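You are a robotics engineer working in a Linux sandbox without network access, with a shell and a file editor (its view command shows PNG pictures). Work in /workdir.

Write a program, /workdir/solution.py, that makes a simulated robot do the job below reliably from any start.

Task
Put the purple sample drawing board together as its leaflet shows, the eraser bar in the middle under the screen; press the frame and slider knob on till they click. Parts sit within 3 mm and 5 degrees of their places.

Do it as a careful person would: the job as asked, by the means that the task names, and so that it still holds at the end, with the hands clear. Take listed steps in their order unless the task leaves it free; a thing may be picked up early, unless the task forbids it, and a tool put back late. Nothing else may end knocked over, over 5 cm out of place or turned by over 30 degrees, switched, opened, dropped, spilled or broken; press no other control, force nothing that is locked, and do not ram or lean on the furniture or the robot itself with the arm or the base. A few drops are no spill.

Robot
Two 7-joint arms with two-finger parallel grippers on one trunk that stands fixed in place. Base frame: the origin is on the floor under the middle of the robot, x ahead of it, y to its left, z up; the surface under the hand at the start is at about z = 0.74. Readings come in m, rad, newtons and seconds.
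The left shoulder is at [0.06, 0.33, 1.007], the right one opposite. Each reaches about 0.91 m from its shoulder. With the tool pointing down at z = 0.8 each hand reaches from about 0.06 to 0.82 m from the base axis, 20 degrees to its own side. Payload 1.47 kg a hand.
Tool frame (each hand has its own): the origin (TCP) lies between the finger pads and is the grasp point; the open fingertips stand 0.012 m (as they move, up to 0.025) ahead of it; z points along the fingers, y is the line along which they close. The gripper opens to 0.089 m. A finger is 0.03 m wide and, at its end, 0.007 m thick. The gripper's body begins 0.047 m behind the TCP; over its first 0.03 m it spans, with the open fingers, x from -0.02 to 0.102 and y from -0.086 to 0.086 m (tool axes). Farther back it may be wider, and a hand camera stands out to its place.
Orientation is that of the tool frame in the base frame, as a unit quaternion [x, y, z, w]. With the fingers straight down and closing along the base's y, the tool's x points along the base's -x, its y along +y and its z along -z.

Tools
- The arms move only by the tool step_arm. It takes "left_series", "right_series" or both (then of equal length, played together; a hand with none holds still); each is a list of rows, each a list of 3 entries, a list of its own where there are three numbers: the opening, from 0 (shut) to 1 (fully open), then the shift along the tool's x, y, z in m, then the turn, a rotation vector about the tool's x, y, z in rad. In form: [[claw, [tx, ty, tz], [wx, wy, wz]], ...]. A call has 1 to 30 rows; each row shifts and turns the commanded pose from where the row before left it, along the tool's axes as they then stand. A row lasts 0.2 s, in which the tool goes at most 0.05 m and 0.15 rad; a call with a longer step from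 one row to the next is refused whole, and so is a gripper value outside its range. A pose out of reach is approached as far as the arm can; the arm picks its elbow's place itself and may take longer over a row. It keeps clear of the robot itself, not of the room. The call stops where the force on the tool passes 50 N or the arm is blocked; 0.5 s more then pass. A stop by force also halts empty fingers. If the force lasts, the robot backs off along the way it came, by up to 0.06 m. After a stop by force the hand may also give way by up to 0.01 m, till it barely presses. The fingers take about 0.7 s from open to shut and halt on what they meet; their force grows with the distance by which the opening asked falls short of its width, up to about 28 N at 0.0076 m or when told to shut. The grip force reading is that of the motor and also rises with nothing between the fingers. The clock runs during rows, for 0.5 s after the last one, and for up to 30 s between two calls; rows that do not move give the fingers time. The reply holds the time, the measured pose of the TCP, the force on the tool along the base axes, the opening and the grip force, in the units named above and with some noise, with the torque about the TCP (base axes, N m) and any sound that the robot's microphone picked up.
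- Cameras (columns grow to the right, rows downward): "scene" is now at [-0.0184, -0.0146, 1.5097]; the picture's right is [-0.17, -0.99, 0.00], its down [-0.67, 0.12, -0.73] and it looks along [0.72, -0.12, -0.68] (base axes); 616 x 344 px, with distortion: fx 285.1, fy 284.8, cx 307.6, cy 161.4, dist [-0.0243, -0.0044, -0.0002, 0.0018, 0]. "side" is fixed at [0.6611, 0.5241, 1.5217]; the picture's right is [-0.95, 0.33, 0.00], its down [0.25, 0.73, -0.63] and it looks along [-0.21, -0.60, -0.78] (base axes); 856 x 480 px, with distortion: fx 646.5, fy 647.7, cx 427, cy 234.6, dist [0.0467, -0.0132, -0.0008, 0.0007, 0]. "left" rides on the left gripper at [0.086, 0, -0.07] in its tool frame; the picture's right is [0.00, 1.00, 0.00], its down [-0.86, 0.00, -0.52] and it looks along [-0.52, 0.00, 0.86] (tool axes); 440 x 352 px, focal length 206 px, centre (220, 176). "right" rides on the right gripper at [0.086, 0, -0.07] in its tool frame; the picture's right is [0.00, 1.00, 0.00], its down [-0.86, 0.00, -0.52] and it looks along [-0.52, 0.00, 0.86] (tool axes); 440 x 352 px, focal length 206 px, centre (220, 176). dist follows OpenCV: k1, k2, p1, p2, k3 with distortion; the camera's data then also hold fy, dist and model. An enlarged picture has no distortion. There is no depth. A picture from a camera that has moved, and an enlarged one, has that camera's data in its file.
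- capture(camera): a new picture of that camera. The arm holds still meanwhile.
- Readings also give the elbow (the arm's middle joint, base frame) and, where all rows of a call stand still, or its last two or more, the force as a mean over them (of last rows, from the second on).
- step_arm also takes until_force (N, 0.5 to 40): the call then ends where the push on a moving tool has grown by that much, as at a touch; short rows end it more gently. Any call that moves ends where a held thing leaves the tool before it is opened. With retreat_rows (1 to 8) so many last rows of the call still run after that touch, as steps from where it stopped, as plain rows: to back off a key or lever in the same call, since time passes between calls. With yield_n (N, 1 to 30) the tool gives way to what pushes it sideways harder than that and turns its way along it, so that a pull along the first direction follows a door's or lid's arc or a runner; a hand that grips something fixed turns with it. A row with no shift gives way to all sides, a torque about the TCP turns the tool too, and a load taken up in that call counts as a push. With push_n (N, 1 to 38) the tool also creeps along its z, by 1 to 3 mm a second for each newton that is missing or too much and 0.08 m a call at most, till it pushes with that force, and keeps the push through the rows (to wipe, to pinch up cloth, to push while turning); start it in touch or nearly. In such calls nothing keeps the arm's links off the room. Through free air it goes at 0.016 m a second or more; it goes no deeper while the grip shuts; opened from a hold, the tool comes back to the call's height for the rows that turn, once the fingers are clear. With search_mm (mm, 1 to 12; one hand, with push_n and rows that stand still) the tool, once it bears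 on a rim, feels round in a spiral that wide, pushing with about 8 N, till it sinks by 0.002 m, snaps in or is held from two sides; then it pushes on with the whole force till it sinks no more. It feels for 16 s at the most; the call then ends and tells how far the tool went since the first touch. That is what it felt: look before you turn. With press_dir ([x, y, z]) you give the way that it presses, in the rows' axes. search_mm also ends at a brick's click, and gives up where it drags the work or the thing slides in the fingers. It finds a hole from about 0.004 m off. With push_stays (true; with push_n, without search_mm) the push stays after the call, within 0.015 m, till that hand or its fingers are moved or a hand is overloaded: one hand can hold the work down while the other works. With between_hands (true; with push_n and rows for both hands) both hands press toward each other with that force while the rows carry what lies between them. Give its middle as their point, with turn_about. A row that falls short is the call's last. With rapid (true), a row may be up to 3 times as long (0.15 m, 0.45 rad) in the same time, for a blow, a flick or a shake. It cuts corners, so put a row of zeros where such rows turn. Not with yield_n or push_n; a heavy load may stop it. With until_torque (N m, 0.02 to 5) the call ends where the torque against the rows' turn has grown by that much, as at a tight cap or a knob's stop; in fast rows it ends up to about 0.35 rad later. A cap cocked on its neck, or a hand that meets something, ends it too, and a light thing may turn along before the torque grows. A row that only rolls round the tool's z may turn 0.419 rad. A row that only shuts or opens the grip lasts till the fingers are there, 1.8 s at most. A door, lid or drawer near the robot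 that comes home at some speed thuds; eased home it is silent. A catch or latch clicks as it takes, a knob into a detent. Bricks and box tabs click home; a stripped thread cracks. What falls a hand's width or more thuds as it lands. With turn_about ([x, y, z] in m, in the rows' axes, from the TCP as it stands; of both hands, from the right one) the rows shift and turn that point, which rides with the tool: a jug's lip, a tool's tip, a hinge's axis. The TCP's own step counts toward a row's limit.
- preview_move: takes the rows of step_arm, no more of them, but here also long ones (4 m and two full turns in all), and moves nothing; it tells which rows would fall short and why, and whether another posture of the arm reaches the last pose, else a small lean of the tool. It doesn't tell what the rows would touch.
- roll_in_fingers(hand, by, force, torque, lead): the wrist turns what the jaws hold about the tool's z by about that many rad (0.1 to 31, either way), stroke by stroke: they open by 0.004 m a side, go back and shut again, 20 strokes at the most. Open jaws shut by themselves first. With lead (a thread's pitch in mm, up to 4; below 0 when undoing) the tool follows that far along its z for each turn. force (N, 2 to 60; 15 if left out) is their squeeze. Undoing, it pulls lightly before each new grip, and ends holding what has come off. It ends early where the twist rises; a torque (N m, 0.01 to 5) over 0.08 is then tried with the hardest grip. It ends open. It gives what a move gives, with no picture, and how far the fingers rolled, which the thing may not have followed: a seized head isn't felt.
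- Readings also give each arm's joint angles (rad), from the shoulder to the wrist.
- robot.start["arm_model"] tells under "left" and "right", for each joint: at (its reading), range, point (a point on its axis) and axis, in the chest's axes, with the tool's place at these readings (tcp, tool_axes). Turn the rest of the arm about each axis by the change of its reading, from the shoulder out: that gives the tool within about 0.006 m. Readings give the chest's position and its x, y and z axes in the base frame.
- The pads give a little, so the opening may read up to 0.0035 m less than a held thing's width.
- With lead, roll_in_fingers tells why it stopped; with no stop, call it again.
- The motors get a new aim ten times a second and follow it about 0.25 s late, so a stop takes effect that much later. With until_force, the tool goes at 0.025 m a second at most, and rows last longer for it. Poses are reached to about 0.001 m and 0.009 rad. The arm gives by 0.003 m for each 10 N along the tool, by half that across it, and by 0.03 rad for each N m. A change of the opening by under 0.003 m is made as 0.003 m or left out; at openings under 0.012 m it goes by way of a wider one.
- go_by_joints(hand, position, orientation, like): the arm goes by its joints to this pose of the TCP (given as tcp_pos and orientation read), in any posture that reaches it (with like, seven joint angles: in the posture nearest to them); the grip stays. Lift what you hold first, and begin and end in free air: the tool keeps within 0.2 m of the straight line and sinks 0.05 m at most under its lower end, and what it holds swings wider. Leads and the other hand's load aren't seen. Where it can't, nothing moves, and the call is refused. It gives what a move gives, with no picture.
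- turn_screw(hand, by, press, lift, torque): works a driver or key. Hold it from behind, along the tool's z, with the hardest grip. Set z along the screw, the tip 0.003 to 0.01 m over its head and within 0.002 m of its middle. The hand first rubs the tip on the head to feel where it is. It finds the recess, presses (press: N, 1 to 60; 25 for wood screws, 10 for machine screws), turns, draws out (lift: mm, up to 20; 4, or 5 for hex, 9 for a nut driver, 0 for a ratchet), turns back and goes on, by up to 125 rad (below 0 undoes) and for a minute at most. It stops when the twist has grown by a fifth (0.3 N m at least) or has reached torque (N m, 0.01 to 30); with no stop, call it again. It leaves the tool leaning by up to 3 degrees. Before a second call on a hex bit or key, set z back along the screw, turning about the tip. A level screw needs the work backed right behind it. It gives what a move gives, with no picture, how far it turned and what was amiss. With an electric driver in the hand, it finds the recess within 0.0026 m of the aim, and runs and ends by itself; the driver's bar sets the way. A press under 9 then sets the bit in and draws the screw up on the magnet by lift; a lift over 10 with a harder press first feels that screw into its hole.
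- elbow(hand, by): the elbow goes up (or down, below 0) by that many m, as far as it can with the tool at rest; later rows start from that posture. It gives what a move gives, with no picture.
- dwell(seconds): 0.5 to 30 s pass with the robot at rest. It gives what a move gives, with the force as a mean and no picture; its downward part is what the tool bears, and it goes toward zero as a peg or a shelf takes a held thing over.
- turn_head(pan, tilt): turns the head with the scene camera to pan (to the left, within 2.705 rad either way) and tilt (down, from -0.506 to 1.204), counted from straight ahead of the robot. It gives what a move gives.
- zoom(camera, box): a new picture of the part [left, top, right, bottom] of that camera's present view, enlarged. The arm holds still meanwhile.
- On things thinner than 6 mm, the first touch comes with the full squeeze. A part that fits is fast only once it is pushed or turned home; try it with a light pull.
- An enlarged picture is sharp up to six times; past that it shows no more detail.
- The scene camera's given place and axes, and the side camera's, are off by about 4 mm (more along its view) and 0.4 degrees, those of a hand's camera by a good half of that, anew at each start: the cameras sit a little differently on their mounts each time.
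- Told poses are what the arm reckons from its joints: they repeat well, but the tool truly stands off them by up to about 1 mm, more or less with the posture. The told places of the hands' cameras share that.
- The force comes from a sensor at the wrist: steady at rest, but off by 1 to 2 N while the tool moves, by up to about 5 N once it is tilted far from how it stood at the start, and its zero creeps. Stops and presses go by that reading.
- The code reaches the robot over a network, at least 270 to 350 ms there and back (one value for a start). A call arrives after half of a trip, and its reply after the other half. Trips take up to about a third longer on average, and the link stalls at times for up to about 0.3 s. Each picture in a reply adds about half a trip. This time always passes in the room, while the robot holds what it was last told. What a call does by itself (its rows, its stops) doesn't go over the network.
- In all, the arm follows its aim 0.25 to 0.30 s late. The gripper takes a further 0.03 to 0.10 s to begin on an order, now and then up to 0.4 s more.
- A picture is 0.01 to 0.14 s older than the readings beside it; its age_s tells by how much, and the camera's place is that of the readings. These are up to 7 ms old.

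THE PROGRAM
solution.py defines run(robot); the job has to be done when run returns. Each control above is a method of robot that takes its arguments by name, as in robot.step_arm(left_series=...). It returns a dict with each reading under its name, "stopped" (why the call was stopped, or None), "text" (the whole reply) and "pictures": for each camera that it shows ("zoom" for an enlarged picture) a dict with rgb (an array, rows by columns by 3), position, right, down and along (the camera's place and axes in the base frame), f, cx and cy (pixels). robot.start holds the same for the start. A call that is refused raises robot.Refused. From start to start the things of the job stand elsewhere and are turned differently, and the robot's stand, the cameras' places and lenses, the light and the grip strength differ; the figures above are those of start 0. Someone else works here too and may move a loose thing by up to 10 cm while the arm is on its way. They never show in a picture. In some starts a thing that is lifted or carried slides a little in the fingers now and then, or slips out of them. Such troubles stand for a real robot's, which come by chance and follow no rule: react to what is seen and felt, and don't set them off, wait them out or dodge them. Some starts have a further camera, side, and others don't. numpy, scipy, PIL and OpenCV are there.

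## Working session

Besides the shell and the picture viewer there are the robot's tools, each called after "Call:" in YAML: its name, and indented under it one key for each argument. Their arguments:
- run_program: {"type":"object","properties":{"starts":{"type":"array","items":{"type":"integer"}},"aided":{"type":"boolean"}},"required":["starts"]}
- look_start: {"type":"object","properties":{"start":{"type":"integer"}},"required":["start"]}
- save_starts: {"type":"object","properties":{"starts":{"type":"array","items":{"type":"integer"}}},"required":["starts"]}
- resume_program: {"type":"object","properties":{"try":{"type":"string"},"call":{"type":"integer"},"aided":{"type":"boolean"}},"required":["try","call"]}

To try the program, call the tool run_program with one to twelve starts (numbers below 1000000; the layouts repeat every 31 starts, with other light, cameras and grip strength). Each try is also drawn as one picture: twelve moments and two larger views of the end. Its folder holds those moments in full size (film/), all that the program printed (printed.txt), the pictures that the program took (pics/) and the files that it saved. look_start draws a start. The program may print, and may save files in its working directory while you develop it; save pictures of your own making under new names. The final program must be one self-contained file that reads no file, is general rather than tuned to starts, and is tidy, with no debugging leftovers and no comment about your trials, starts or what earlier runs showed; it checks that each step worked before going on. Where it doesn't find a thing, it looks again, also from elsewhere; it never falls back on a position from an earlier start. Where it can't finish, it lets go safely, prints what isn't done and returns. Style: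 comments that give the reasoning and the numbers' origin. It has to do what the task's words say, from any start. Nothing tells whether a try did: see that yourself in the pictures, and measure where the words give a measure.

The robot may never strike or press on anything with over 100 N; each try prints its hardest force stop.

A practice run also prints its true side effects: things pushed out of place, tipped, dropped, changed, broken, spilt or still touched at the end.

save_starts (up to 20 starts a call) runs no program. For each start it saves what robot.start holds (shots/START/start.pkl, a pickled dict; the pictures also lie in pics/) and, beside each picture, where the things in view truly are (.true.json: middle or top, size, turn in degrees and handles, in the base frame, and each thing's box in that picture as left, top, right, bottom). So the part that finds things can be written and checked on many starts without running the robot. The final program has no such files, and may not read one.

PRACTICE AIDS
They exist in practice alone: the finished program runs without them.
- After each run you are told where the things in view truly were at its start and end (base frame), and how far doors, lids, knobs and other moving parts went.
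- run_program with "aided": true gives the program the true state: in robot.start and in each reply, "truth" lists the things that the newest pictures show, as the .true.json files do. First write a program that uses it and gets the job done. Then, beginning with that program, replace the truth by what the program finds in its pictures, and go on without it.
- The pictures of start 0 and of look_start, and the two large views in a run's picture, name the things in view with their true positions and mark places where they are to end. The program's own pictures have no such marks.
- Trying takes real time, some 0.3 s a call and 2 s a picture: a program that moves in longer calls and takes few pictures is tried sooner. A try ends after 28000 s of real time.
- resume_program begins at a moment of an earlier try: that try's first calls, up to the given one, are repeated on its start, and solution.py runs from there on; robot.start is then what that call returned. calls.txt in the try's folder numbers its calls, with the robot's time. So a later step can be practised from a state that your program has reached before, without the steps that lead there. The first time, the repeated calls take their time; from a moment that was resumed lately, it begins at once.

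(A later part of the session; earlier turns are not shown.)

Call:
run_program:
  starts: [49,100,120,124,125,126,127,128,129,130]

```text
start 49: the program ran to its end; ended at 393 s after 205 calls; force stops 0; side effects: none; picture: runs/031_start49/film.png
truly, at the start (base frame, m): drawing board case middle [0.552, 0.066, 0.75], turned -5.0 degrees; eraser bar middle [0.637, 0.39, 0.768], turned 157.0 degrees; screen panel middle [0.719, 0.358, 0.76], turned -89.0 degrees; round shape stamp middle [0.824, 0.369, 0.751], turned 140.0 degrees; square shape stamp middle [0.501, 0.242, 0.751], turned -34.0 degrees; triangle shape stamp middle [0.74, 0.04, 0.751], turned -23.0 degrees; drawing stylus middle [0.557, 0.354, 0.761], turned -89.0 degrees; screen frame middle [0.599, -0.167, 0.748], turned 132.0 degrees; slider knob middle [0.692, 0.217, 0.747], turned -39.0 degrees; capital a sign letter middle [0.575, 0.495, 0.765], turned 170.0 degrees; capital h sign letter middle [0.56, 0.58, 0.765], turned -78.0 degrees; parts rest middle [0.649, 0.356, 0.75], turned -89.0 degrees; capital h sign letter middle [0.66, 0.47, 0.765], turned -82.0 degrees; capital b sign letter middle [0.645, 0.545, 0.765], turned -110.0 degrees; capital t sign letter middle [0.555, 0.67, 0.765], turned -125.0 degrees; capital p sign letter middle [0.73, 0.535, 0.765], turned -165.0 degrees
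truly, at the end (base frame, m): drawing board case middle [0.552, 0.066, 0.75], turned -5.0 degrees; eraser bar middle [0.609, 0.391, 0.75], turned -14.0 degrees; screen panel middle [0.719, 0.358, 0.76], turned -89.0 degrees; round shape stamp middle [0.824, 0.369, 0.751], turned 140.0 degrees; square shape stamp middle [0.501, 0.242, 0.751], turned -34.0 degrees; triangle shape stamp middle [0.74, 0.04, 0.751], turned -23.0 degrees; drawing stylus middle [0.558, 0.354, 0.761], turned -89.0 degrees; screen frame middle [0.599, -0.167, 0.748], turned 132.0 degrees; slider knob middle [0.692, 0.217, 0.747], turned -39.0 degrees; pink birthday box front wall middle [0.318, -0.61, 0.741], turned to -0.0 degrees (shut 90.0, open 0.0); pink birthday box left front ear middle [0.318, -0.503, 0.741], turned to -0.0 degrees (shut 90.0, open 0.0); pink birthday box wall top middle [0.289, -0.61, 0.741], turned to -0.0 degrees (shut 90.0, open 0.0); pink birthday box inner wall middle [0.261, -0.61, 0.741], turned to -0.0 degrees (shut 90.0, open 0.0); pink birthday box middle [0.411, -0.61, 0.741], turned -90.0 degrees; pink birthday box left side middle [0.41, -0.503, 0.741], turned to -0.0 degrees (shut 90.0, open 0.0); pink birthday box right front ear middle [0.318, -0.717, 0.741], turned to -0.0 degrees (shut 90.0, open 0.0)
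truly, parts that move: pink birthday box front wall turns from 90 (shut) to 0 (open) degrees: -0 at the start, -0 to -0 on the way, -0 at the end; pink birthday box left front ear turns from 90 (shut) to 0 (open) degrees: -0 at the start, -0 to -0 on the way, -0 at the end; pink birthday box wall top turns from 90 (shut) to 0 (open) degrees: -0 at the start, -0 to -0 on the way, -0 at the end; pink birthday box inner wall turns from 90 (shut) to 0 (open) degrees: -0 at the start, -0 to -0 on the way, -0 at the end; pink birthday box left side turns from 90 (shut) to 0 (open) degrees: -0 at the start, -0 to -0 on the way, -0 at the end; pink birthday box right front ear turns from 90 (shut) to 0 (open) degrees: -0 at the start, -0 to -0 on the way, -0 at the end; pink birthday box left back ear turns from 90 (shut) to 0 (open) degrees: 0 at the start, 0 to 0 on the way, 0 at the end; pink birthday box left lid wing turns from 90 (shut) to 0 (open) degrees: 0 at the start, 0 to 0 on the way, 0 at the end
eraser bar: stopped in row 1 (left hand): the held thing left the tool; the commanded pose is now the measured one
eraser bar: it is not where it seemed to be
eraser bar: it is not where it seemed to be
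eraser bar: it is not to be seen
eraser bar: it is not where it seemed to be
eraser bar: it is not to be seen
Not done: eraser bar, screen, triangle stamp, square stamp, round stamp, frame, knob, stylus.

start 100: the program ran to its end; ended at 780 s after 505 calls; force stops 0; side effects: none; picture: runs/031_start100/film.png
truly, at the start (base frame, m): drawing board case middle [0.527, 0.036, 0.75], turned -169.0 degrees; eraser bar middle [0.379, 0.257, 0.752], turned 133.0 degrees; screen panel middle [0.605, 0.297, 0.76], turned -81.0 degrees; round shape stamp middle [0.714, -0.183, 0.751], turned 171.0 degrees; square shape stamp middle [0.731, 0.06, 0.751], turned 45.0 degrees; triangle shape stamp middle [0.726, -0.027, 0.751], turned 175.0 degrees; drawing stylus middle [0.446, 0.271, 0.761], turned -81.0 degrees; screen frame middle [0.576, -0.178, 0.748], turned -35.0 degrees; slider knob middle [0.755, -0.128, 0.747], turned -103.0 degrees; parts rest middle [0.536, 0.285, 0.75], turned -81.0 degrees; capital a sign letter middle [0.575, 0.445, 0.765], turned 170.0 degrees; capital h sign letter middle [0.66, 0.42, 0.765], turned -82.0 degrees; ring case middle [0.44, -0.445, 0.753], turned -80.0 degrees
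truly, at the end (base frame, m): drawing board case middle [0.528, 0.036, 0.75], turned -169.0 degrees; eraser bar middle [0.525, 0.048, 0.757], turned -169.0 degrees; screen panel middle [0.53, 0.028, 0.756], turned 11.0 degrees; round shape stamp middle [0.616, 0.09, 0.764], turned 173.0 degrees; square shape stamp middle [0.622, 0.055, 0.764], turned 11.0 degrees; triangle shape stamp middle [0.63, 0.018, 0.764], turned -169.0 degrees; drawing stylus middle [0.433, 0.019, 0.76], turned -79.0 degrees; screen frame middle [0.53, 0.028, 0.761], turned 11.0 degrees; slider knob middle [0.518, 0.087, 0.769], turned -152.0 degrees; pink birthday box left front ear middle [0.318, -0.553, 0.741], turned to -0.0 degrees (shut 90.0, open 0.0); pink birthday box left side middle [0.41, -0.553, 0.741], turned to -0.0 degrees (shut 90.0, open 0.0); pink birthday box front wall middle [0.318, -0.66, 0.741], turned to -0.0 degrees (shut 90.0, open 0.0); pink birthday box wall top middle [0.289, -0.66, 0.741], turned to -0.0 degrees (shut 90.0, open 0.0); pink birthday box inner wall middle [0.261, -0.66, 0.741], turned to -0.0 degrees (shut 90.0, open 0.0); pink birthday box middle [0.41, -0.66, 0.741], turned -90.0 degrees; ring case middle [0.44, -0.445, 0.753], turned -80.0 degrees
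truly, parts that move: pink birthday box left front ear turns from 90 (shut) to 0 (open) degrees: -0 at the start, -0 to -0 on the way, -0 at the end; pink birthday box left side turns from 90 (shut) to 0 (open) degrees: -0 at the start, -0 to -0 on the way, -0 at the end; pink birthday box front wall turns from 90 (shut) to 0 (open) degrees: -0 at the start, -0 to -0 on the way, -0 at the end; pink birthday box wall top turns from 90 (shut) to 0 (open) degrees: -0 at the start, -0 to -0 on the way, -0 at the end; pink birthday box inner wall turns from 90 (shut) to 0 (open) degrees: -0 at the start, -0 to -0 on the way, -0 at the end; pink birthday box left back ear turns from 90 (shut) to 0 (open) degrees: 0 at the start, 0 to 0 on the way, 0 at the end; pink birthday box left lid wing turns from 90 (shut) to 0 (open) degrees: 0 at the start, 0 to 0 on the way, 0 at the end
round stamp: it is no longer where it was
The drawing board is put together.

start 120: the program ran to its end; ended at 727 s after 456 calls; force stops 0; side effects: none; picture: runs/031_start120/film.png
truly, at the start (base frame, m): drawing board case middle [0.519, 0.083, 0.75], turned -150.0 degrees; eraser bar middle [0.657, 0.344, 0.767], turned -23.0 degrees; screen panel middle [0.746, 0.352, 0.76], turned -73.0 degrees; round shape stamp middle [0.738, 0.035, 0.751], turned 36.0 degrees; square shape stamp middle [0.728, 0.103, 0.751], turned 80.0 degrees; triangle shape stamp middle [0.418, 0.245, 0.751], turned -158.0 degrees; drawing stylus middle [0.592, 0.305, 0.761], turned -73.0 degrees; screen frame middle [0.621, -0.123, 0.748], turned -6.0 degrees; slider knob middle [0.782, 0.049, 0.747], turned 4.0 degrees; ring case middle [0.49, -0.395, 0.753], turned -80.0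 degrees; capital t sign letter middle [0.605, 0.67, 0.765], turned -125.0 degrees; capital r sign letter middle [0.6, 0.77, 0.765], turned -30.0 degrees; capital h sign letter middle [0.61, 0.58, 0.765], turned -78.0 degrees
truly, at the end (base frame, m): drawing board case middle [0.522, 0.084, 0.75], turned -150.0 degrees; eraser bar middle [0.516, 0.096, 0.757], turned -150.0 degrees; screen panel middle [0.525, 0.078, 0.756], turned 30.0 degrees; round shape stamp middle [0.587, 0.163, 0.764], turned -10.0 degrees; square shape stamp middle [0.605, 0.133, 0.764], turned 29.0 degrees; triangle shape stamp middle [0.617, 0.103, 0.764], turned 89.0 degrees; drawing stylus middle [0.437, 0.038, 0.76], turned -61.0 degrees; screen frame middle [0.526, 0.078, 0.761], turned 30.0 degrees; slider knob middle [0.496, 0.13, 0.769], turned -45.0 degrees; pink birthday box wall top middle [0.339, -0.61, 0.741], turned to -0.0 degrees (shut 90.0, open 0.0); pink birthday box inner wall middle [0.311, -0.61, 0.741], turned to -0.0 degrees (shut 90.0, open 0.0); pink birthday box front wall middle [0.368, -0.61, 0.741], turned to -0.0 degrees (shut 90.0, open 0.0); pink birthday box left front ear middle [0.368, -0.503, 0.741], turned to -0.0 degrees (shut 90.0, open 0.0); pink birthday box middle [0.461, -0.61, 0.741], turned -90.0 degrees; pink birthday box left side middle [0.46, -0.503, 0.741], turned to -0.0 degrees (shut 90.0, open 0.0); pink birthday box right front ear middle [0.368, -0.717, 0.741], turned to -0.0 degrees (shut 90.0, open 0.0)
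truly, parts that move: pink birthday box wall top turns from 90 (shut) to 0 (open) degrees: -0 at the start, -0 to -0 on the way, -0 at the end; pink birthday box inner wall turns from 90 (shut) to 0 (open) degrees: -0 at the start, -0 to -0 on the way, -0 at the end; pink birthday box front wall turns from 90 (shut) to 0 (open) degrees: -0 at the start, -0 to -0 on the way, -0 at the end; pink birthday box left front ear turns from 90 (shut) to 0 (open) degrees: -0 at the start, -0 to -0 on the way, -0 at the end; pink birthday box left side turns from 90 (shut) to 0 (open) degrees: -0 at the start, -0 to -0 on the way, -0 at the end; pink birthday box right front ear turns from 90 (shut) to 0 (open) degrees: -0 at the start, -0 to -0 on the way, -0 at the end; pink birthday box left back ear turns from 90 (shut) to 0 (open) degrees: 0 at the start, 0 to 0 on the way, 0 at the end; pink birthday box left lid wing turns from 90 (shut) to 0 (open) degrees: 0 at the start, 0 to 0 on the way, 0 at the end
triangle stamp: it can't be made out clearly
The drawing board is put together.

start 124: the program ran to its end; ended at 700 s after 439 calls; force stops 0; side effects: none; picture: runs/031_start124/film.png
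truly, at the start (base frame, m): drawing board case middle [0.607, -0.09, 0.75], turned -90.0 degrees; eraser bar middle [0.501, 0.092, 0.752], turned 170.0 degrees; screen panel middle [0.726, 0.113, 0.76], turned -91.0 degrees; round shape stamp middle [0.74, 0.009, 0.751], turned 97.0 degrees; square shape stamp middle [0.509, 0.221, 0.751], turned 46.0 degrees; triangle shape stamp middle [0.48, -0.154, 0.751], turned -101.0 degrees; drawing stylus middle [0.565, 0.115, 0.761], turned -91.0 degrees; screen frame middle [0.534, -0.29, 0.748], turned -176.0 degrees; slider knob middle [0.743, -0.26, 0.747], turned 93.0 degrees; capital a sign letter middle [0.575, 0.295, 0.765], turned 170.0 degrees; capital h sign letter middle [0.56, 0.38, 0.765], turned -78.0 degrees; capital h sign letter middle [0.66, 0.27, 0.765], turned -82.0 degrees; capital b sign letter middle [0.645, 0.345, 0.765], turned -110.0 degrees; parts rest middle [0.656, 0.114, 0.75], turned -91.0 degrees; capital t sign letter middle [0.555, 0.47, 0.765], turned -125.0 degrees; capital p sign letter middle [0.73, 0.335, 0.765], turned -165.0 degrees
truly, at the end (base frame, m): drawing board case middle [0.607, -0.089, 0.75], turned -90.0 degrees; eraser bar middle [0.593, -0.089, 0.757], turned -90.0 degrees; screen panel middle [0.615, -0.089, 0.756], turned -90.0 degrees; round shape stamp middle [0.57, 0.007, 0.764], turned 36.0 degrees; square shape stamp middle [0.604, 0.007, 0.764], turned 0.0 degrees; triangle shape stamp middle [0.643, 0.007, 0.764], turned -90.0 degrees; drawing stylus middle [0.606, -0.185, 0.76], turned 0.0 degrees; screen frame middle [0.614, -0.089, 0.761], turned -90.0 degrees; slider knob middle [0.554, -0.089, 0.769], turned 92.0 degrees; ring case middle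 [0.44, -0.595, 0.753], turned -80.0 degrees; pink birthday box left front ear middle [0.318, -0.703, 0.741], turned to -0.0 degrees (shut 90.0, open 0.0); pink birthday box left side middle [0.411, -0.703, 0.741], turned to -0.0 degrees (shut 90.0, open 0.0); capital r sign letter middle [0.55, 0.57, 0.765], turned -30.0 degrees; capital t sign letter middle [0.555, 0.47, 0.765], turned -125.0 degrees; pink birthday box left back ear middle [0.502, -0.703, 0.741], turned to 0.0 degrees (shut 90.0, open 0.0); capital y sign letter middle [0.555, 0.67, 0.765], turned 10.0 degrees
truly, parts that move: pink birthday box left front ear turns from 90 (shut) to 0 (open) degrees: -0 at the start, -0 to -0 on the way, -0 at the end; pink birthday box left side turns from 90 (shut) to 0 (open) degrees: -0 at the start, -0 to -0 on the way, -0 at the end; pink birthday box left back ear turns from 90 (shut) to 0 (open) degrees: 0 at the start, 0 to 0 on the way, 0 at the end; pink birthday box front wall turns from 90 (shut) to 0 (open) degrees: -0 at the start, -0 to -0 on the way, -0 at the end; pink birthday box left lid wing turns from 90 (shut) to 0 (open) degrees: 0 at the start, 0 to 0 on the way, 0 at the end
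The drawing board is put together.

start 125: the program ran to its end; ended at 681 s after 438 calls; force stops 0; side effects: none; picture: runs/031_start125/film.png
truly, at the start (base frame, m): drawing board case middle [0.604, 0.07, 0.75], turned -87.0 degrees; eraser bar middle [0.79, 0.341, 0.752], turned 17.0 degrees; screen panel middle [0.72, 0.28, 0.76], turned -90.0 degrees; round shape stamp middle [0.43, 0.156, 0.751], turned -31.0 degrees; square shape stamp middle [0.439, 0.285, 0.751], turned -149.0 degrees; triangle shape stamp middle [0.749, 0.145, 0.751], turned -85.0 degrees; drawing stylus middle [0.559, 0.28, 0.761], turned -90.0 degrees; screen frame middle [0.631, -0.172, 0.748], turned -112.0 degrees; slider knob middle [0.722, 0.002, 0.747], turned -120.0 degrees; capital a sign letter middle [0.575, 0.445, 0.765], turned 170.0 degrees; parts rest middle [0.65, 0.28, 0.75], turned -90.0 degrees; capital h sign letter middle [0.66, 0.42, 0.765], turned -82.0 degrees; capital h sign letter middle [0.56, 0.53, 0.765], turned -78.0 degrees; capital b sign letter middle [0.645, 0.495, 0.765], turned -110.0 degrees; capital t sign letter middle [0.555, 0.62, 0.765], turned -125.0 degrees; capital p sign letter middle [0.73, 0.485, 0.765], turned -165.0 degrees
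truly, at the end (base frame, m): drawing board case middle [0.603, 0.071, 0.75], turned -87.0 degrees; eraser bar middle [0.59, 0.07, 0.757], turned -87.0 degrees; screen panel middle [0.611, 0.071, 0.756], turned -87.0 degrees; round shape stamp middle [0.563, 0.165, 0.764], turned -119.0 degrees; square shape stamp middle [0.598, 0.167, 0.764], turned -177.0 degrees; triangle shape stamp middle [0.635, 0.169, 0.764], turned -87.0 degrees; drawing stylus middle [0.606, -0.025, 0.76], turned 3.0 degrees; screen frame middle [0.611, 0.072, 0.761], turned -87.0 degrees; slider knob middle [0.551, 0.068, 0.769], turned -148.0 degrees; pink birthday box left front ear middle [0.318, -0.553, 0.741], turned to -0.0 degrees (shut 90.0, open 0.0); pink birthday box left side middle [0.411, -0.553, 0.741], turned to -0.0 degrees (shut 90.0, open 0.0); pink birthday box front wall middle [0.318, -0.66, 0.741], turned to -0.0 degrees (shut 90.0, open 0.0); pink birthday box wall top middle [0.289, -0.66, 0.741], turned to -0.0 degrees (shut 90.0, open 0.0); pink birthday box inner wall middle [0.261, -0.66, 0.741], turned to -0.0 degrees (shut 90.0, open 0.0); pink birthday box middle [0.411, -0.66, 0.741], turned -90.0 degrees; ring case middle [0.44, -0.445, 0.753], turned -80.0 degrees
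truly, parts that move: pink birthday box left front ear turns from 90 (shut) to 0 (open) degrees: -0 at the start, -0 to -0 on the way, -0 at the end; pink birthday box left side turns from 90 (shut) to 0 (open) degrees: -0 at the start, -0 to -0 on the way, -0 at the end; pink birthday box front wall turns from 90 (shut) to 0 (open) degrees: -0 at the start, -0 to -0 on the way, -0 at the end; pink birthday box wall top turns from 90 (shut) to 0 (open) degrees: -0 at the start, -0 to -0 on the way, -0 at the end; pink birthday box inner wall turns from 90 (shut) to 0 (open) degrees: -0 at the start, -0 to -0 on the way, -0 at the end; pink birthday box left back ear turns from 90 (shut) to 0 (open) degrees: 0 at the start, 0 to 0 on the way, 0 at the end; pink birthday box left lid wing turns from 90 (shut) to 0 (open) degrees: 0 at the start, 0 to 0 on the way, 0 at the end
The drawing board is put together.

start 126: the program ran to its end; ended at 682 s after 431 calls; force stops 0; side effects: none; picture: runs/031_start126/film.png
truly, at the start (base frame, m): drawing board case middle [0.549, -0.037, 0.75], turned -177.0 degrees; eraser bar middle [0.645, 0.1, 0.752], turned -88.0 degrees; screen panel middle [0.692, 0.221, 0.76], turned -101.0 degrees; round shape stamp middle [0.723, -0.089, 0.751], turned 68.0 degrees; square shape stamp middle [0.71, -0.021, 0.751], turned 44.0 degrees; triangle shape stamp middle [0.721, 0.055, 0.751], turned -29.0 degrees; drawing stylus middle [0.534, 0.253, 0.761], turned -101.0 degrees; screen frame middle [0.677, -0.22, 0.748], turned -128.0 degrees; slider knob middle [0.567, 0.093, 0.747], turned -160.0 degrees; capital a sign letter middle [0.575, 0.395, 0.765], turned 170.0 degrees; capital h sign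 letter middle [0.56, 0.48, 0.765], turned -78.0 degrees; capital h sign letter middle [0.66, 0.37, 0.765], turned -82.0 degrees; capital b sign letter middle [0.645, 0.445, 0.765], turned -110.0 degrees; parts rest middle [0.624, 0.235, 0.75], turned -101.0 degrees; capital t sign letter middle [0.555, 0.57, 0.765], turned -125.0 degrees; capital p sign letter middle [0.73, 0.435, 0.765], turned -165.0 degrees
truly, at the end (base frame, m): drawing board case middle [0.551, -0.038, 0.75], turned -177.0 degrees; eraser bar middle [0.549, -0.025, 0.757], turned -176.0 degrees; screen panel middle [0.551, -0.046, 0.756], turned 3.0 degrees; round shape stamp middle [0.644, 0.004, 0.764], turned -3.0 degrees; square shape stamp middle [0.646, -0.031, 0.764], turned 3.0 degrees; triangle shape stamp middle [0.651, -0.063, 0.764], turned -57.0 degrees; drawing stylus middle [0.455, -0.042, 0.76], turned -87.0 degrees; screen frame middle [0.551, -0.046, 0.761], turned -177.0 degrees; slider knob middle [0.547, 0.014, 0.769], turned 175.0 degrees; pink birthday box left front ear middle [0.318, -0.603, 0.741], turned to -0.0 degrees (shut 90.0, open 0.0); pink birthday box left side middle [0.411, -0.603, 0.741], turned to -0.0 degrees (shut 90.0, open 0.0); ring case middle [0.44, -0.495, 0.753], turned -80.0 degrees; pink birthday box front wall middle [0.318, -0.71, 0.741], turned to -0.0 degrees (shut 90.0, open 0.0); pink birthday box wall top middle [0.289, -0.71, 0.741], turned to -0.0 degrees (shut 90.0, open 0.0); pink birthday box inner wall middle [0.261, -0.71, 0.741], turned to -0.0 degrees (shut 90.0, open 0.0); pink birthday box middle [0.411, -0.71, 0.741], turned -90.0 degrees
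truly, parts that move: pink birthday box left front ear turns from 90 (shut) to 0 (open) degrees: -0 at the start, -0 to -0 on the way, -0 at the end; pink birthday box left side turns from 90 (shut) to 0 (open) degrees: -0 at the start, -0 to -0 on the way, -0 at the end; pink birthday box front wall turns from 90 (shut) to 0 (open) degrees: -0 at the start, -0 to -0 on the way, -0 at the end; pink birthday box wall top turns from 90 (shut) to 0 (open) degrees: -0 at the start, -0 to -0 on the way, -0 at the end; pink birthday box inner wall turns from 90 (shut) to 0 (open) degrees: -0 at the start, -0 to -0 on the way, -0 at the end
The drawing board is put together.

start 127: the program ran to its end; ended at 684 s after 438 calls; force stops 0; side effects: none; picture: runs/031_start127/film.png
truly, at the start (base frame, m): drawing board case middle [0.608, -0.008, 0.75], turned -97.0 degrees; eraser bar middle [0.606, 0.306, 0.758], turned -10.0 degrees; screen panel middle [0.707, 0.214, 0.76], turned -96.0 degrees; round shape stamp middle [0.737, 0.042, 0.751], turned -82.0 degrees; square shape stamp middle [0.748, -0.2, 0.751], turned -164.0 degrees; triangle shape stamp middle [0.724, -0.156, 0.751], turned 96.0 degrees; drawing stylus middle [0.546, 0.23, 0.761], turned -96.0 degrees; screen frame middle [0.627, -0.258, 0.748], turned -13.0 degrees; slider knob middle [0.754, -0.108, 0.747], turned -15.0 degrees; capital a sign letter middle [0.575, 0.395, 0.765], turned 170.0 degrees; capital h sign letter middle [0.66, 0.37, 0.765], turned -82.0 degrees; capital b sign letter middle [0.645, 0.445, 0.765], turned -110.0 degrees; parts rest middle [0.637, 0.221, 0.75], turned -96.0 degrees; capital h sign letter middle [0.56, 0.48, 0.765],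 turned -78.0 degrees; capital p sign letter middle [0.73, 0.435, 0.765], turned -165.0 degrees; capital t sign letter middle [0.555, 0.57, 0.765], turned -125.0 degrees
truly, at the end (base frame, m): drawing board case middle [0.606, -0.006, 0.75], turned -97.0 degrees; eraser bar middle [0.593, -0.006, 0.757], turned -97.0 degrees; screen panel middle [0.614, -0.008, 0.756], turned -97.0 degrees; round shape stamp middle [0.582, 0.093, 0.764], turned -135.0 degrees; square shape stamp middle [0.617, 0.089, 0.764], turned 173.0 degrees; triangle shape stamp middle [0.65, 0.089, 0.764], turned 23.0 degrees; drawing stylus middle [0.594, -0.101, 0.76], turned -7.0 degrees; screen frame middle [0.614, -0.007, 0.761], turned 83.0 degrees; slider knob middle [0.554, -0.001, 0.769], turned -35.0 degrees; pink birthday box left front ear middle [0.318, -0.603, 0.741], turned to -0.0 degrees (shut 90.0, open 0.0); pink birthday box left side middle [0.411, -0.603, 0.741], turned to -0.0 degrees (shut 90.0, open 0.0); ring case middle [0.44, -0.495, 0.753], turned -80.0 degrees; pink birthday box front wall middle [0.318, -0.71, 0.741], turned to -0.0 degrees (shut 90.0, open 0.0); pink birthday box wall top middle [0.289, -0.71, 0.741], turned to -0.0 degrees (shut 90.0, open 0.0); pink birthday box inner wall middle [0.261, -0.71, 0.741], turned to -0.0 degrees (shut 90.0, open 0.0); pink birthday box middle [0.411, -0.71, 0.741], turned -90.0 degrees
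truly, parts that move: pink birthday box left front ear turns from 90 (shut) to 0 (open) degrees: -0 at the start, -0 to -0 on the way, -0 at the end; pink birthday box left side turns from 90 (shut) to 0 (open) degrees: -0 at the start, -0 to -0 on the way, -0 at the end; pink birthday box front wall turns from 90 (shut) to 0 (open) degrees: -0 at the start, -0 to -0 on the way, -0 at the end; pink birthday box wall top turns from 90 (shut) to 0 (open) degrees: -0 at the start, -0 to -0 on the way, -0 at the end; pink birthday box inner wall turns from 90 (shut) to 0 (open) degrees: -0 at the start, -0 to -0 on the way, -0 at the end; pink birthday box left back ear turns from 90 (shut) to 0 (open) degrees: 0 at the start, 0 to 0 on the way, 0 at the end; pink birthday box left lid wing turns from 90 (shut) to 0 (open) degrees: 0 at the start, 0 to 0 on the way, 0 at the end
triangle stamp: it is no longer where it was
The drawing board is put together.

start 128: the program ran to its end; ended at 745 s after 476 calls; force stops 0; side effects: none; picture: runs/031_start128/film.png
truly, at the start (base frame, m): drawing board case middle [0.497, -0.114, 0.75], turned -45.0 degrees; eraser bar middle [0.705, 0.0, 0.752], turned 1.0 degrees; screen panel middle [0.694, 0.167, 0.76], turned -82.0 degrees; round shape stamp middle [0.736, -0.112, 0.751], turned 84.0 degrees; square shape stamp middle [0.679, -0.113, 0.751], turned -8.0 degrees; triangle shape stamp middle [0.707, -0.19, 0.751], turned 10.0 degrees; drawing stylus middle [0.534, 0.143, 0.761], turned -82.0 degrees; screen frame middle [0.508, -0.418, 0.748], turned -102.0 degrees; slider knob middle [0.766, -0.035, 0.747], turned 6.0 degrees; capital a sign letter middle [0.575, 0.295, 0.765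], turned 170.0 degrees; parts rest middle [0.625, 0.157, 0.75], turned -82.0 degrees
truly, at the end (base frame, m): drawing board case middle [0.496, -0.113, 0.75], turned -45.0 degrees; eraser bar middle [0.486, -0.123, 0.757], turned -45.0 degrees; screen panel middle [0.501, -0.107, 0.756], turned -45.0 degrees; round shape stamp middle [0.402, -0.071, 0.764], turned 41.0 degrees; square shape stamp middle [0.426, -0.046, 0.764], turned -44.0 degrees; triangle shape stamp middle [0.453, -0.02, 0.764], turned -45.0 degrees; drawing stylus middle [0.563, -0.182, 0.76], turned 45.0 degrees; screen frame middle [0.501, -0.107, 0.761], turned 135.0 degrees; slider knob middle [0.459, -0.151, 0.769], turned 20.0 degrees; ring case middle [0.44, -0.595, 0.753], turned -80.0 degrees; pink birthday box left front ear middle [0.318, -0.703, 0.741], turned to -0.0 degrees (shut 90.0, open 0.0); pink birthday box left side middle [0.411, -0.703, 0.741], turned to -0.0 degrees (shut 90.0, open 0.0); capital r sign letter middle [0.55, 0.57, 0.765], turned -30.0 degrees; capital t sign letter middle [0.555, 0.47, 0.765], turned -125.0 degrees; pink birthday box left back ear middle [0.502, -0.703, 0.741], turned to 0.0 degrees (shut 90.0, open 0.0); capital y sign letter middle [0.555, 0.67, 0.765], turned 10.0 degrees
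truly, parts that move: pink birthday box left front ear turns from 90 (shut) to 0 (open) degrees: -0 at the start, -0 to -0 on the way, -0 at the end; pink birthday box left side turns from 90 (shut) to 0 (open) degrees: -0 at the start, -0 to -0 on the way, -0 at the end; pink birthday box left back ear turns from 90 (shut) to 0 (open) degrees: 0 at the start, 0 to 0 on the way, 0 at the end; pink birthday box front wall turns from 90 (shut) to 0 (open) degrees: -0 at the start, -0 to -0 on the way, -0 at the end; pink birthday box wall top turns from 90 (shut) to 0 (open) degrees: -0 at the start, -0 to -0 on the way, -0 at the end; pink birthday box left lid wing turns from 90 (shut) to 0 (open) degrees: 0 at the start, 0 to 0 on the way, 0 at the end
screen: stopped in row 7 (left hand): the held thing left the tool; the commanded pose is now the measured one
The drawing board is put together.

start 129: the program ran to its end; ended at 760 s after 468 calls; force stops 0; side effects: none; picture: runs/031_start129/film.png
truly, at the start (base frame, m): drawing board case middle [0.607, -0.09, 0.75], turned -90.0 degrees; eraser bar middle [0.501, 0.004, 0.752], turned 178.0 degrees; screen panel middle [0.723, 0.167, 0.76], turned -87.0 degrees; round shape stamp middle [0.832, 0.189, 0.751], turned 44.0 degrees; square shape stamp middle [0.667, 0.063, 0.751], turned 113.0 degrees; triangle shape stamp middle [0.74, -0.073, 0.751], turned -102.0 degrees; drawing stylus middle [0.562, 0.159, 0.761], turned -87.0 degrees; screen frame middle [0.613, -0.359, 0.748], turned -55.0 degrees; slider knob middle [0.747, -0.228, 0.747], turned -78.0 degrees; capital a sign letter middle [0.575, 0.295, 0.765], turned 170.0 degrees; drawing board leaflet middle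 [0.883, -0.109, 0.873], turned -90.0 degrees; capital h sign letter middle [0.56, 0.38, 0.765], turned -78.0 degrees; capital h sign letter middle [0.66, 0.27, 0.765], turned -82.0 degrees; parts rest middle [0.653, 0.163, 0.75], turned -87.0 degrees; capital b sign letter middle [0.645, 0.345, 0.765], turned -110.0 degrees; ring case middle [0.44, -0.595, 0.753], turned -80.0 degrees
truly, at the end (base frame, m): drawing board case middle [0.607, -0.088, 0.75], turned -89.0 degrees; eraser bar middle [0.594, -0.088, 0.757], turned -89.0 degrees; screen panel middle [0.615, -0.088, 0.756], turned -89.0 degrees; round shape stamp middle [0.571, 0.008, 0.764], turned -45.0 degrees; square shape stamp middle [0.605, 0.008, 0.764], turned 1.0 degrees; triangle shape stamp middle [0.643, 0.008, 0.764], turned -90.0 degrees; drawing stylus middle [0.607, -0.184, 0.76], turned 0.0 degrees; screen frame middle [0.615, -0.087, 0.761], turned 91.0 degrees; slider knob middle [0.555, -0.088, 0.769], turned -138.0 degrees; ring case middle [0.44, -0.595, 0.753], turned -80.0 degrees; pink birthday box left front ear middle [0.318, -0.703, 0.741], turned to -0.0 degrees (shut 90.0, open 0.0); pink birthday box left side middle [0.411, -0.703, 0.741], turned to -0.0 degrees (shut 90.0, open 0.0); capital r sign letter middle [0.55, 0.57, 0.765], turned -30.0 degrees; capital t sign letter middle [0.555, 0.47, 0.765], turned -125.0 degrees; pink birthday box left back ear middle [0.502, -0.703, 0.741], turned to 0.0 degrees (shut 90.0, open 0.0); capital y sign letter middle [0.555, 0.67, 0.765], turned 10.0 degrees
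truly, parts that move: pink birthday box left front ear turns from 90 (shut) to 0 (open) degrees: -0 at the start, -0 to -0 on the way, -0 at the end; pink birthday box left side turns from 90 (shut) to 0 (open) degrees: -0 at the start, -0 to -0 on the way, -0 at the end; pink birthday box left back ear turns from 90 (shut) to 0 (open) degrees: 0 at the start, 0 to 0 on the way, 0 at the end; pink birthday box front wall turns from 90 (shut) to 0 (open) degrees: -0 at the start, -0 to -0 on the way, -0 at the end; pink birthday box wall top turns from 90 (shut) to 0 (open) degrees: -0 at the start, -0 to -0 on the way, -0 at the end; pink birthday box left lid wing turns from 90 (shut) to 0 (open) degrees: 0 at the start, 0 to 0 on the way, 0 at the end
eraser bar: it is no longer where it was
The drawing board is put together.

start 130: the program ran to its end; ended at 776 s after 462 calls; force stops 0; side effects: none; picture: runs/031_start130/film.png
truly, at the start (base frame, m): drawing board case middle [0.607, 0.01, 0.75], turned -90.0 degrees; eraser bar middle [0.479, 0.169, 0.752], turned -20.0 degrees; screen panel middle [0.72, 0.23, 0.76], turned -90.0 degrees; round shape stamp middle [0.699, -0.175, 0.751], turned 175.0 degrees; square shape stamp middle [0.716, -0.046, 0.751], turned -144.0 degrees; triangle shape stamp middle [0.742, 0.014, 0.751], turned -29.0 degrees; drawing stylus middle [0.559, 0.23, 0.761], turned -90.0 degrees; screen frame middle [0.501, -0.234, 0.748], turned -93.0 degrees; slider knob middle [0.648, -0.308, 0.747], turned -160.0 degrees; parts rest middle [0.65, 0.23, 0.75], turned -90.0 degrees; capital a sign letter middle [0.575, 0.395, 0.765], turned 170.0 degrees; capital h sign letter middle [0.66,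 0.37, 0.765], turned -82.0 degrees; capital b sign letter middle [0.645, 0.445, 0.765], turned -110.0 degrees; capital h sign letter middle [0.56, 0.48, 0.765], turned -78.0 degrees; capital p sign letter middle [0.73, 0.435, 0.765], turned -165.0 degrees; drawing board leaflet middle [0.884, 0.069, 0.873], turned -91.0 degrees
truly, at the end (base frame, m): drawing board case middle [0.606, 0.012, 0.75], turned -90.0 degrees; eraser bar middle [0.593, 0.011, 0.757], turned -90.0 degrees; screen panel middle [0.615, 0.011, 0.756], turned -90.0 degrees; round shape stamp middle [0.57, 0.107, 0.764], turned 99.0 degrees; square shape stamp middle [0.605, 0.108, 0.764], turned -180.0 degrees; triangle shape stamp middle [0.642, 0.108, 0.764], turned -90.0 degrees; drawing stylus middle [0.605, -0.085, 0.761], turned 0.0 degrees; screen frame middle [0.614, 0.012, 0.761], turned -90.0 degrees; slider knob middle [0.554, 0.011, 0.769], turned 140.0 degrees; pink birthday box left front ear middle [0.318, -0.603, 0.741], turned to -0.0 degrees (shut 90.0, open 0.0); pink birthday box left side middle [0.411, -0.603, 0.741], turned to -0.0 degrees (shut 90.0, open 0.0); ring case middle [0.44, -0.495, 0.753], turned -80.0 degrees; pink birthday box front wall middle [0.318, -0.71, 0.741], turned to -0.0 degrees (shut 90.0, open 0.0); pink birthday box wall top middle [0.289, -0.71, 0.741], turned to -0.0 degrees (shut 90.0, open 0.0); pink birthday box inner wall middle [0.261, -0.71, 0.741], turned to -0.0 degrees (shut 90.0, open 0.0); pink birthday box middle [0.411, -0.71, 0.741], turned -90.0 degrees
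truly, parts that move: pink birthday box left front ear turns from 90 (shut) to 0 (open) degrees: -0 at the start, -0 to -0 on the way, -0 at the end; pink birthday box left side turns from 90 (shut) to 0 (open) degrees: -0 at the start, -0 to -0 on the way, -0 at the end; pink birthday box front wall turns from 90 (shut) to 0 (open) degrees: -0 at the start, -0 to -0 on the way, -0 at the end; pink birthday box wall top turns from 90 (shut) to 0 (open) degrees: -0 at the start, -0 to -0 on the way, -0 at the end; pink birthday box inner wall turns from 90 (shut) to 0 (open) degrees: -0 at the start, -0 to -0 on the way, -0 at the end; pink birthday box left back ear turns from 90 (shut) to 0 (open) degrees: 0 at the start, 0 to 0 on the way, 0 at the end; pink birthday box left lid wing turns from 90 (shut) to 0 (open) degrees: 0 at the start, 0 to 0 on the way, 0 at the end
eraser bar: it is no longer where it was
The drawing board is put together.
```

```bash
cd /workdir; grep -v "settle" runs/031_start49/log.txt | cut -c1-260 | sed -n 5,48p; ls runs/031_start49/ov | tr '\n' ' '
```

```text
[19]     fit 13 case [0.91 0.43] 1695 d [ 5.09 -1.07 -0.    0.    0.    0.06] z -0.0 tilt 0.0
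[19]   sighted {'cas': (551, 66, 9, 0), 'era': (627, 383, 38, 13), 'scr': (718, 357, 19, 0), 'tri': (732, 36, 10, 0), 'squ': (501, 242, 10, 0), 'rou': (822, 367, 10, 0), 'fra': (597, -165, 7, 0), 'kno': (691, 217, 7, 0), 'sty': (557, 354, 21, 0)}
[19] install eraser bar t=34
[19] locate left eraser bar t=34
[27]     fit 22 eraser bar [0.28 0.36 0.91 0.7  0.91 0.69 0.6  0.76] 476 d [  9.97   6.28 -10.33  -4.23  -7.01   0.62] z 16.8 tilt 15.7
[27] aside 435.31 above 24.08
[27]   plan left hold 2 pitch 0 roll 0 cost 1.1 staged False tilt after 0
[27] grasp eraser bar  t=49
[31]     fit 30 eraser bar [0.8] 290 d [-0.26 -0.9   0.05  0.04 -0.02 -0.19] z 16.9 tilt 15.7
[32]     l {'until_force': 4} F [0.4, 0.2, 0.2] gap 0.0209 z 0.7849 
[36] insert eraser bar  t=63
[37]     l {} F [0.2, 0.0, 0.2] gap 0.0 z 0.8043 stopped in row 1 (left hand): the held thing left the tool
[37] TROUBLE insert stopped in row 1 (left hand): the held thing left the tool; the commanded pose is now the measured one
[37] recover t=64
[40] survey t=68
[48]   sighted {'cas': (551, 66, 9, 0), 'scr': (727, 362, 19, 178), 'tri': (732, 36, 10, 0), 'squ': (501, 242, 10, 0), 'rou': (822, 367, 10, 0), 'fra': (597, -165, 7, 0), 'kno': (691, 217, 7, 0), 'sty': (558, 354, 21, 0)}
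[48] install eraser bar t=74
[48] search eraser bar t=74
[65]     fit 65 eraser bar [0.49 0.52 0.44 0.5  0.27 0.4  0.39 0.41] 61 d [ -2.57 -13.    -0.02 -29.5   32.55 170.79] z 32.7 tilt 14.8
[65] locate left eraser bar t=114
[72] TROUBLE locate it is not where it seemed to be
[72]     fit 69 eraser bar [0.1  0.11] 473 d [ 0.21  1.42 -0.46 -0.39 -0.82  0.42] z 32.2 tilt 15.7
[72] recover t=126
[72] survey t=126
[80]   sighted {'cas': (551, 66, 9, 0), 'era': (670, 344, 38, 15), 'scr': (727, 361, 19, 178), 'tri': (732, 36, 10, 0), 'squ': (501, 242, 10, 0), 'rou': (822, 367, 10, 0), 'fra': (597, -165, 7, 0), 'kno': (691, 217, 7, 0), 'sty': (558, 354, 21, 0)}
[80] install eraser bar t=133
[80] locate left eraser bar t=133
[88] TROUBLE locate it is not where it seemed to be
[88]     fit 85 eraser bar [0.09 0.14] 470 d [ 8.    3.55  0.83 -1.65  1.78 -2.34] z 27.9 tilt 16.9
[88] recover t=151
[88] survey t=151
[95]   sighted {'cas': (551, 66, 9, 0), 'scr': (718, 357, 19, 0), 'tri': (732, 36, 10, 0), 'squ': (501, 242, 10, 0), 'rou': (822, 367, 10, 0), 'fra': (597, -165, 7, 0), 'kno': (691, 217, 7, 0), 'sty': (558, 354, 21, 0)}
[95] install eraser bar t=156
[95] search eraser bar t=156
[113]     fit 112 eraser bar [0.37 0.36 0.57 0.6 ] 63 d [ -17.54  -25.06   18.97   38.01  -86.61 -148.22] z 53.1 tilt 60.1
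[131] TROUBLE search it is not to be seen
[131] recover t=239
[131] survey t=239
[138]   sighted {'cas': (551, 66, 9, 0), 'scr': (718, 357, 19, 0), 'tri': (732, 36, 10, 0), 'squ': (501, 242, 10, 0), 'rou': (822, 367, 10, 0), 'fra': (597, -165, 7, 0), 'kno': (691, 217, 7, 0), 'sty': (558, 354, 21, 0)}
[138] install eraser bar t=245
[138] search eraser bar t=245
[155]     fit 155 eraser bar [0.3  0.52 0.43 0.44] 64 d [ -2.77  -9.3    0.15  31.83  32.73 171.79] z 34.3 tilt 15.8
[155] locate left eraser bar t=286
[161] TROUBLE locate it is not where it seemed to be
008_survey.jpg 013_case.jpg 016_case.jpg 019_case.jpg 019_survey.jpg 022_eraser.jpg 027_eraser.jpg 030_eraser.jpg 048_survey.jpg 065_eraser.jpg 069_eraser.jpg 072_eraser.jpg 080_survey.jpg 085_eraser.jpg 088_eraser.jpg 095_survey.jpg 112_eraser.jpg 138_survey.jpg 155_eraser.jpg 158_eraser.jpg 161_eraser.jpg 169_survey.jpg 186_eraser.jpg 
```

```bash
cd /workdir && python3 - <<'EOF'
import cv2,numpy as np
r='runs/031_start49/ov/'
a=cv2.imread(r+'048_survey.jpg')[60:300,130:430]; a=cv2.resize(a,(660,528),interpolation=cv2.INTER_CUBIC)
b=[cv2.resize(cv2.imread(r+f),(660,528)) for f in ('030_eraser.jpg','069_eraser.jpg','072_eraser.jpg')]
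cv2.imwrite('tmp/m.png',np.vstack([np.hstack([a,b[0]]),np.hstack(b[1:])]))
EOF
```

```text
(no output)
```

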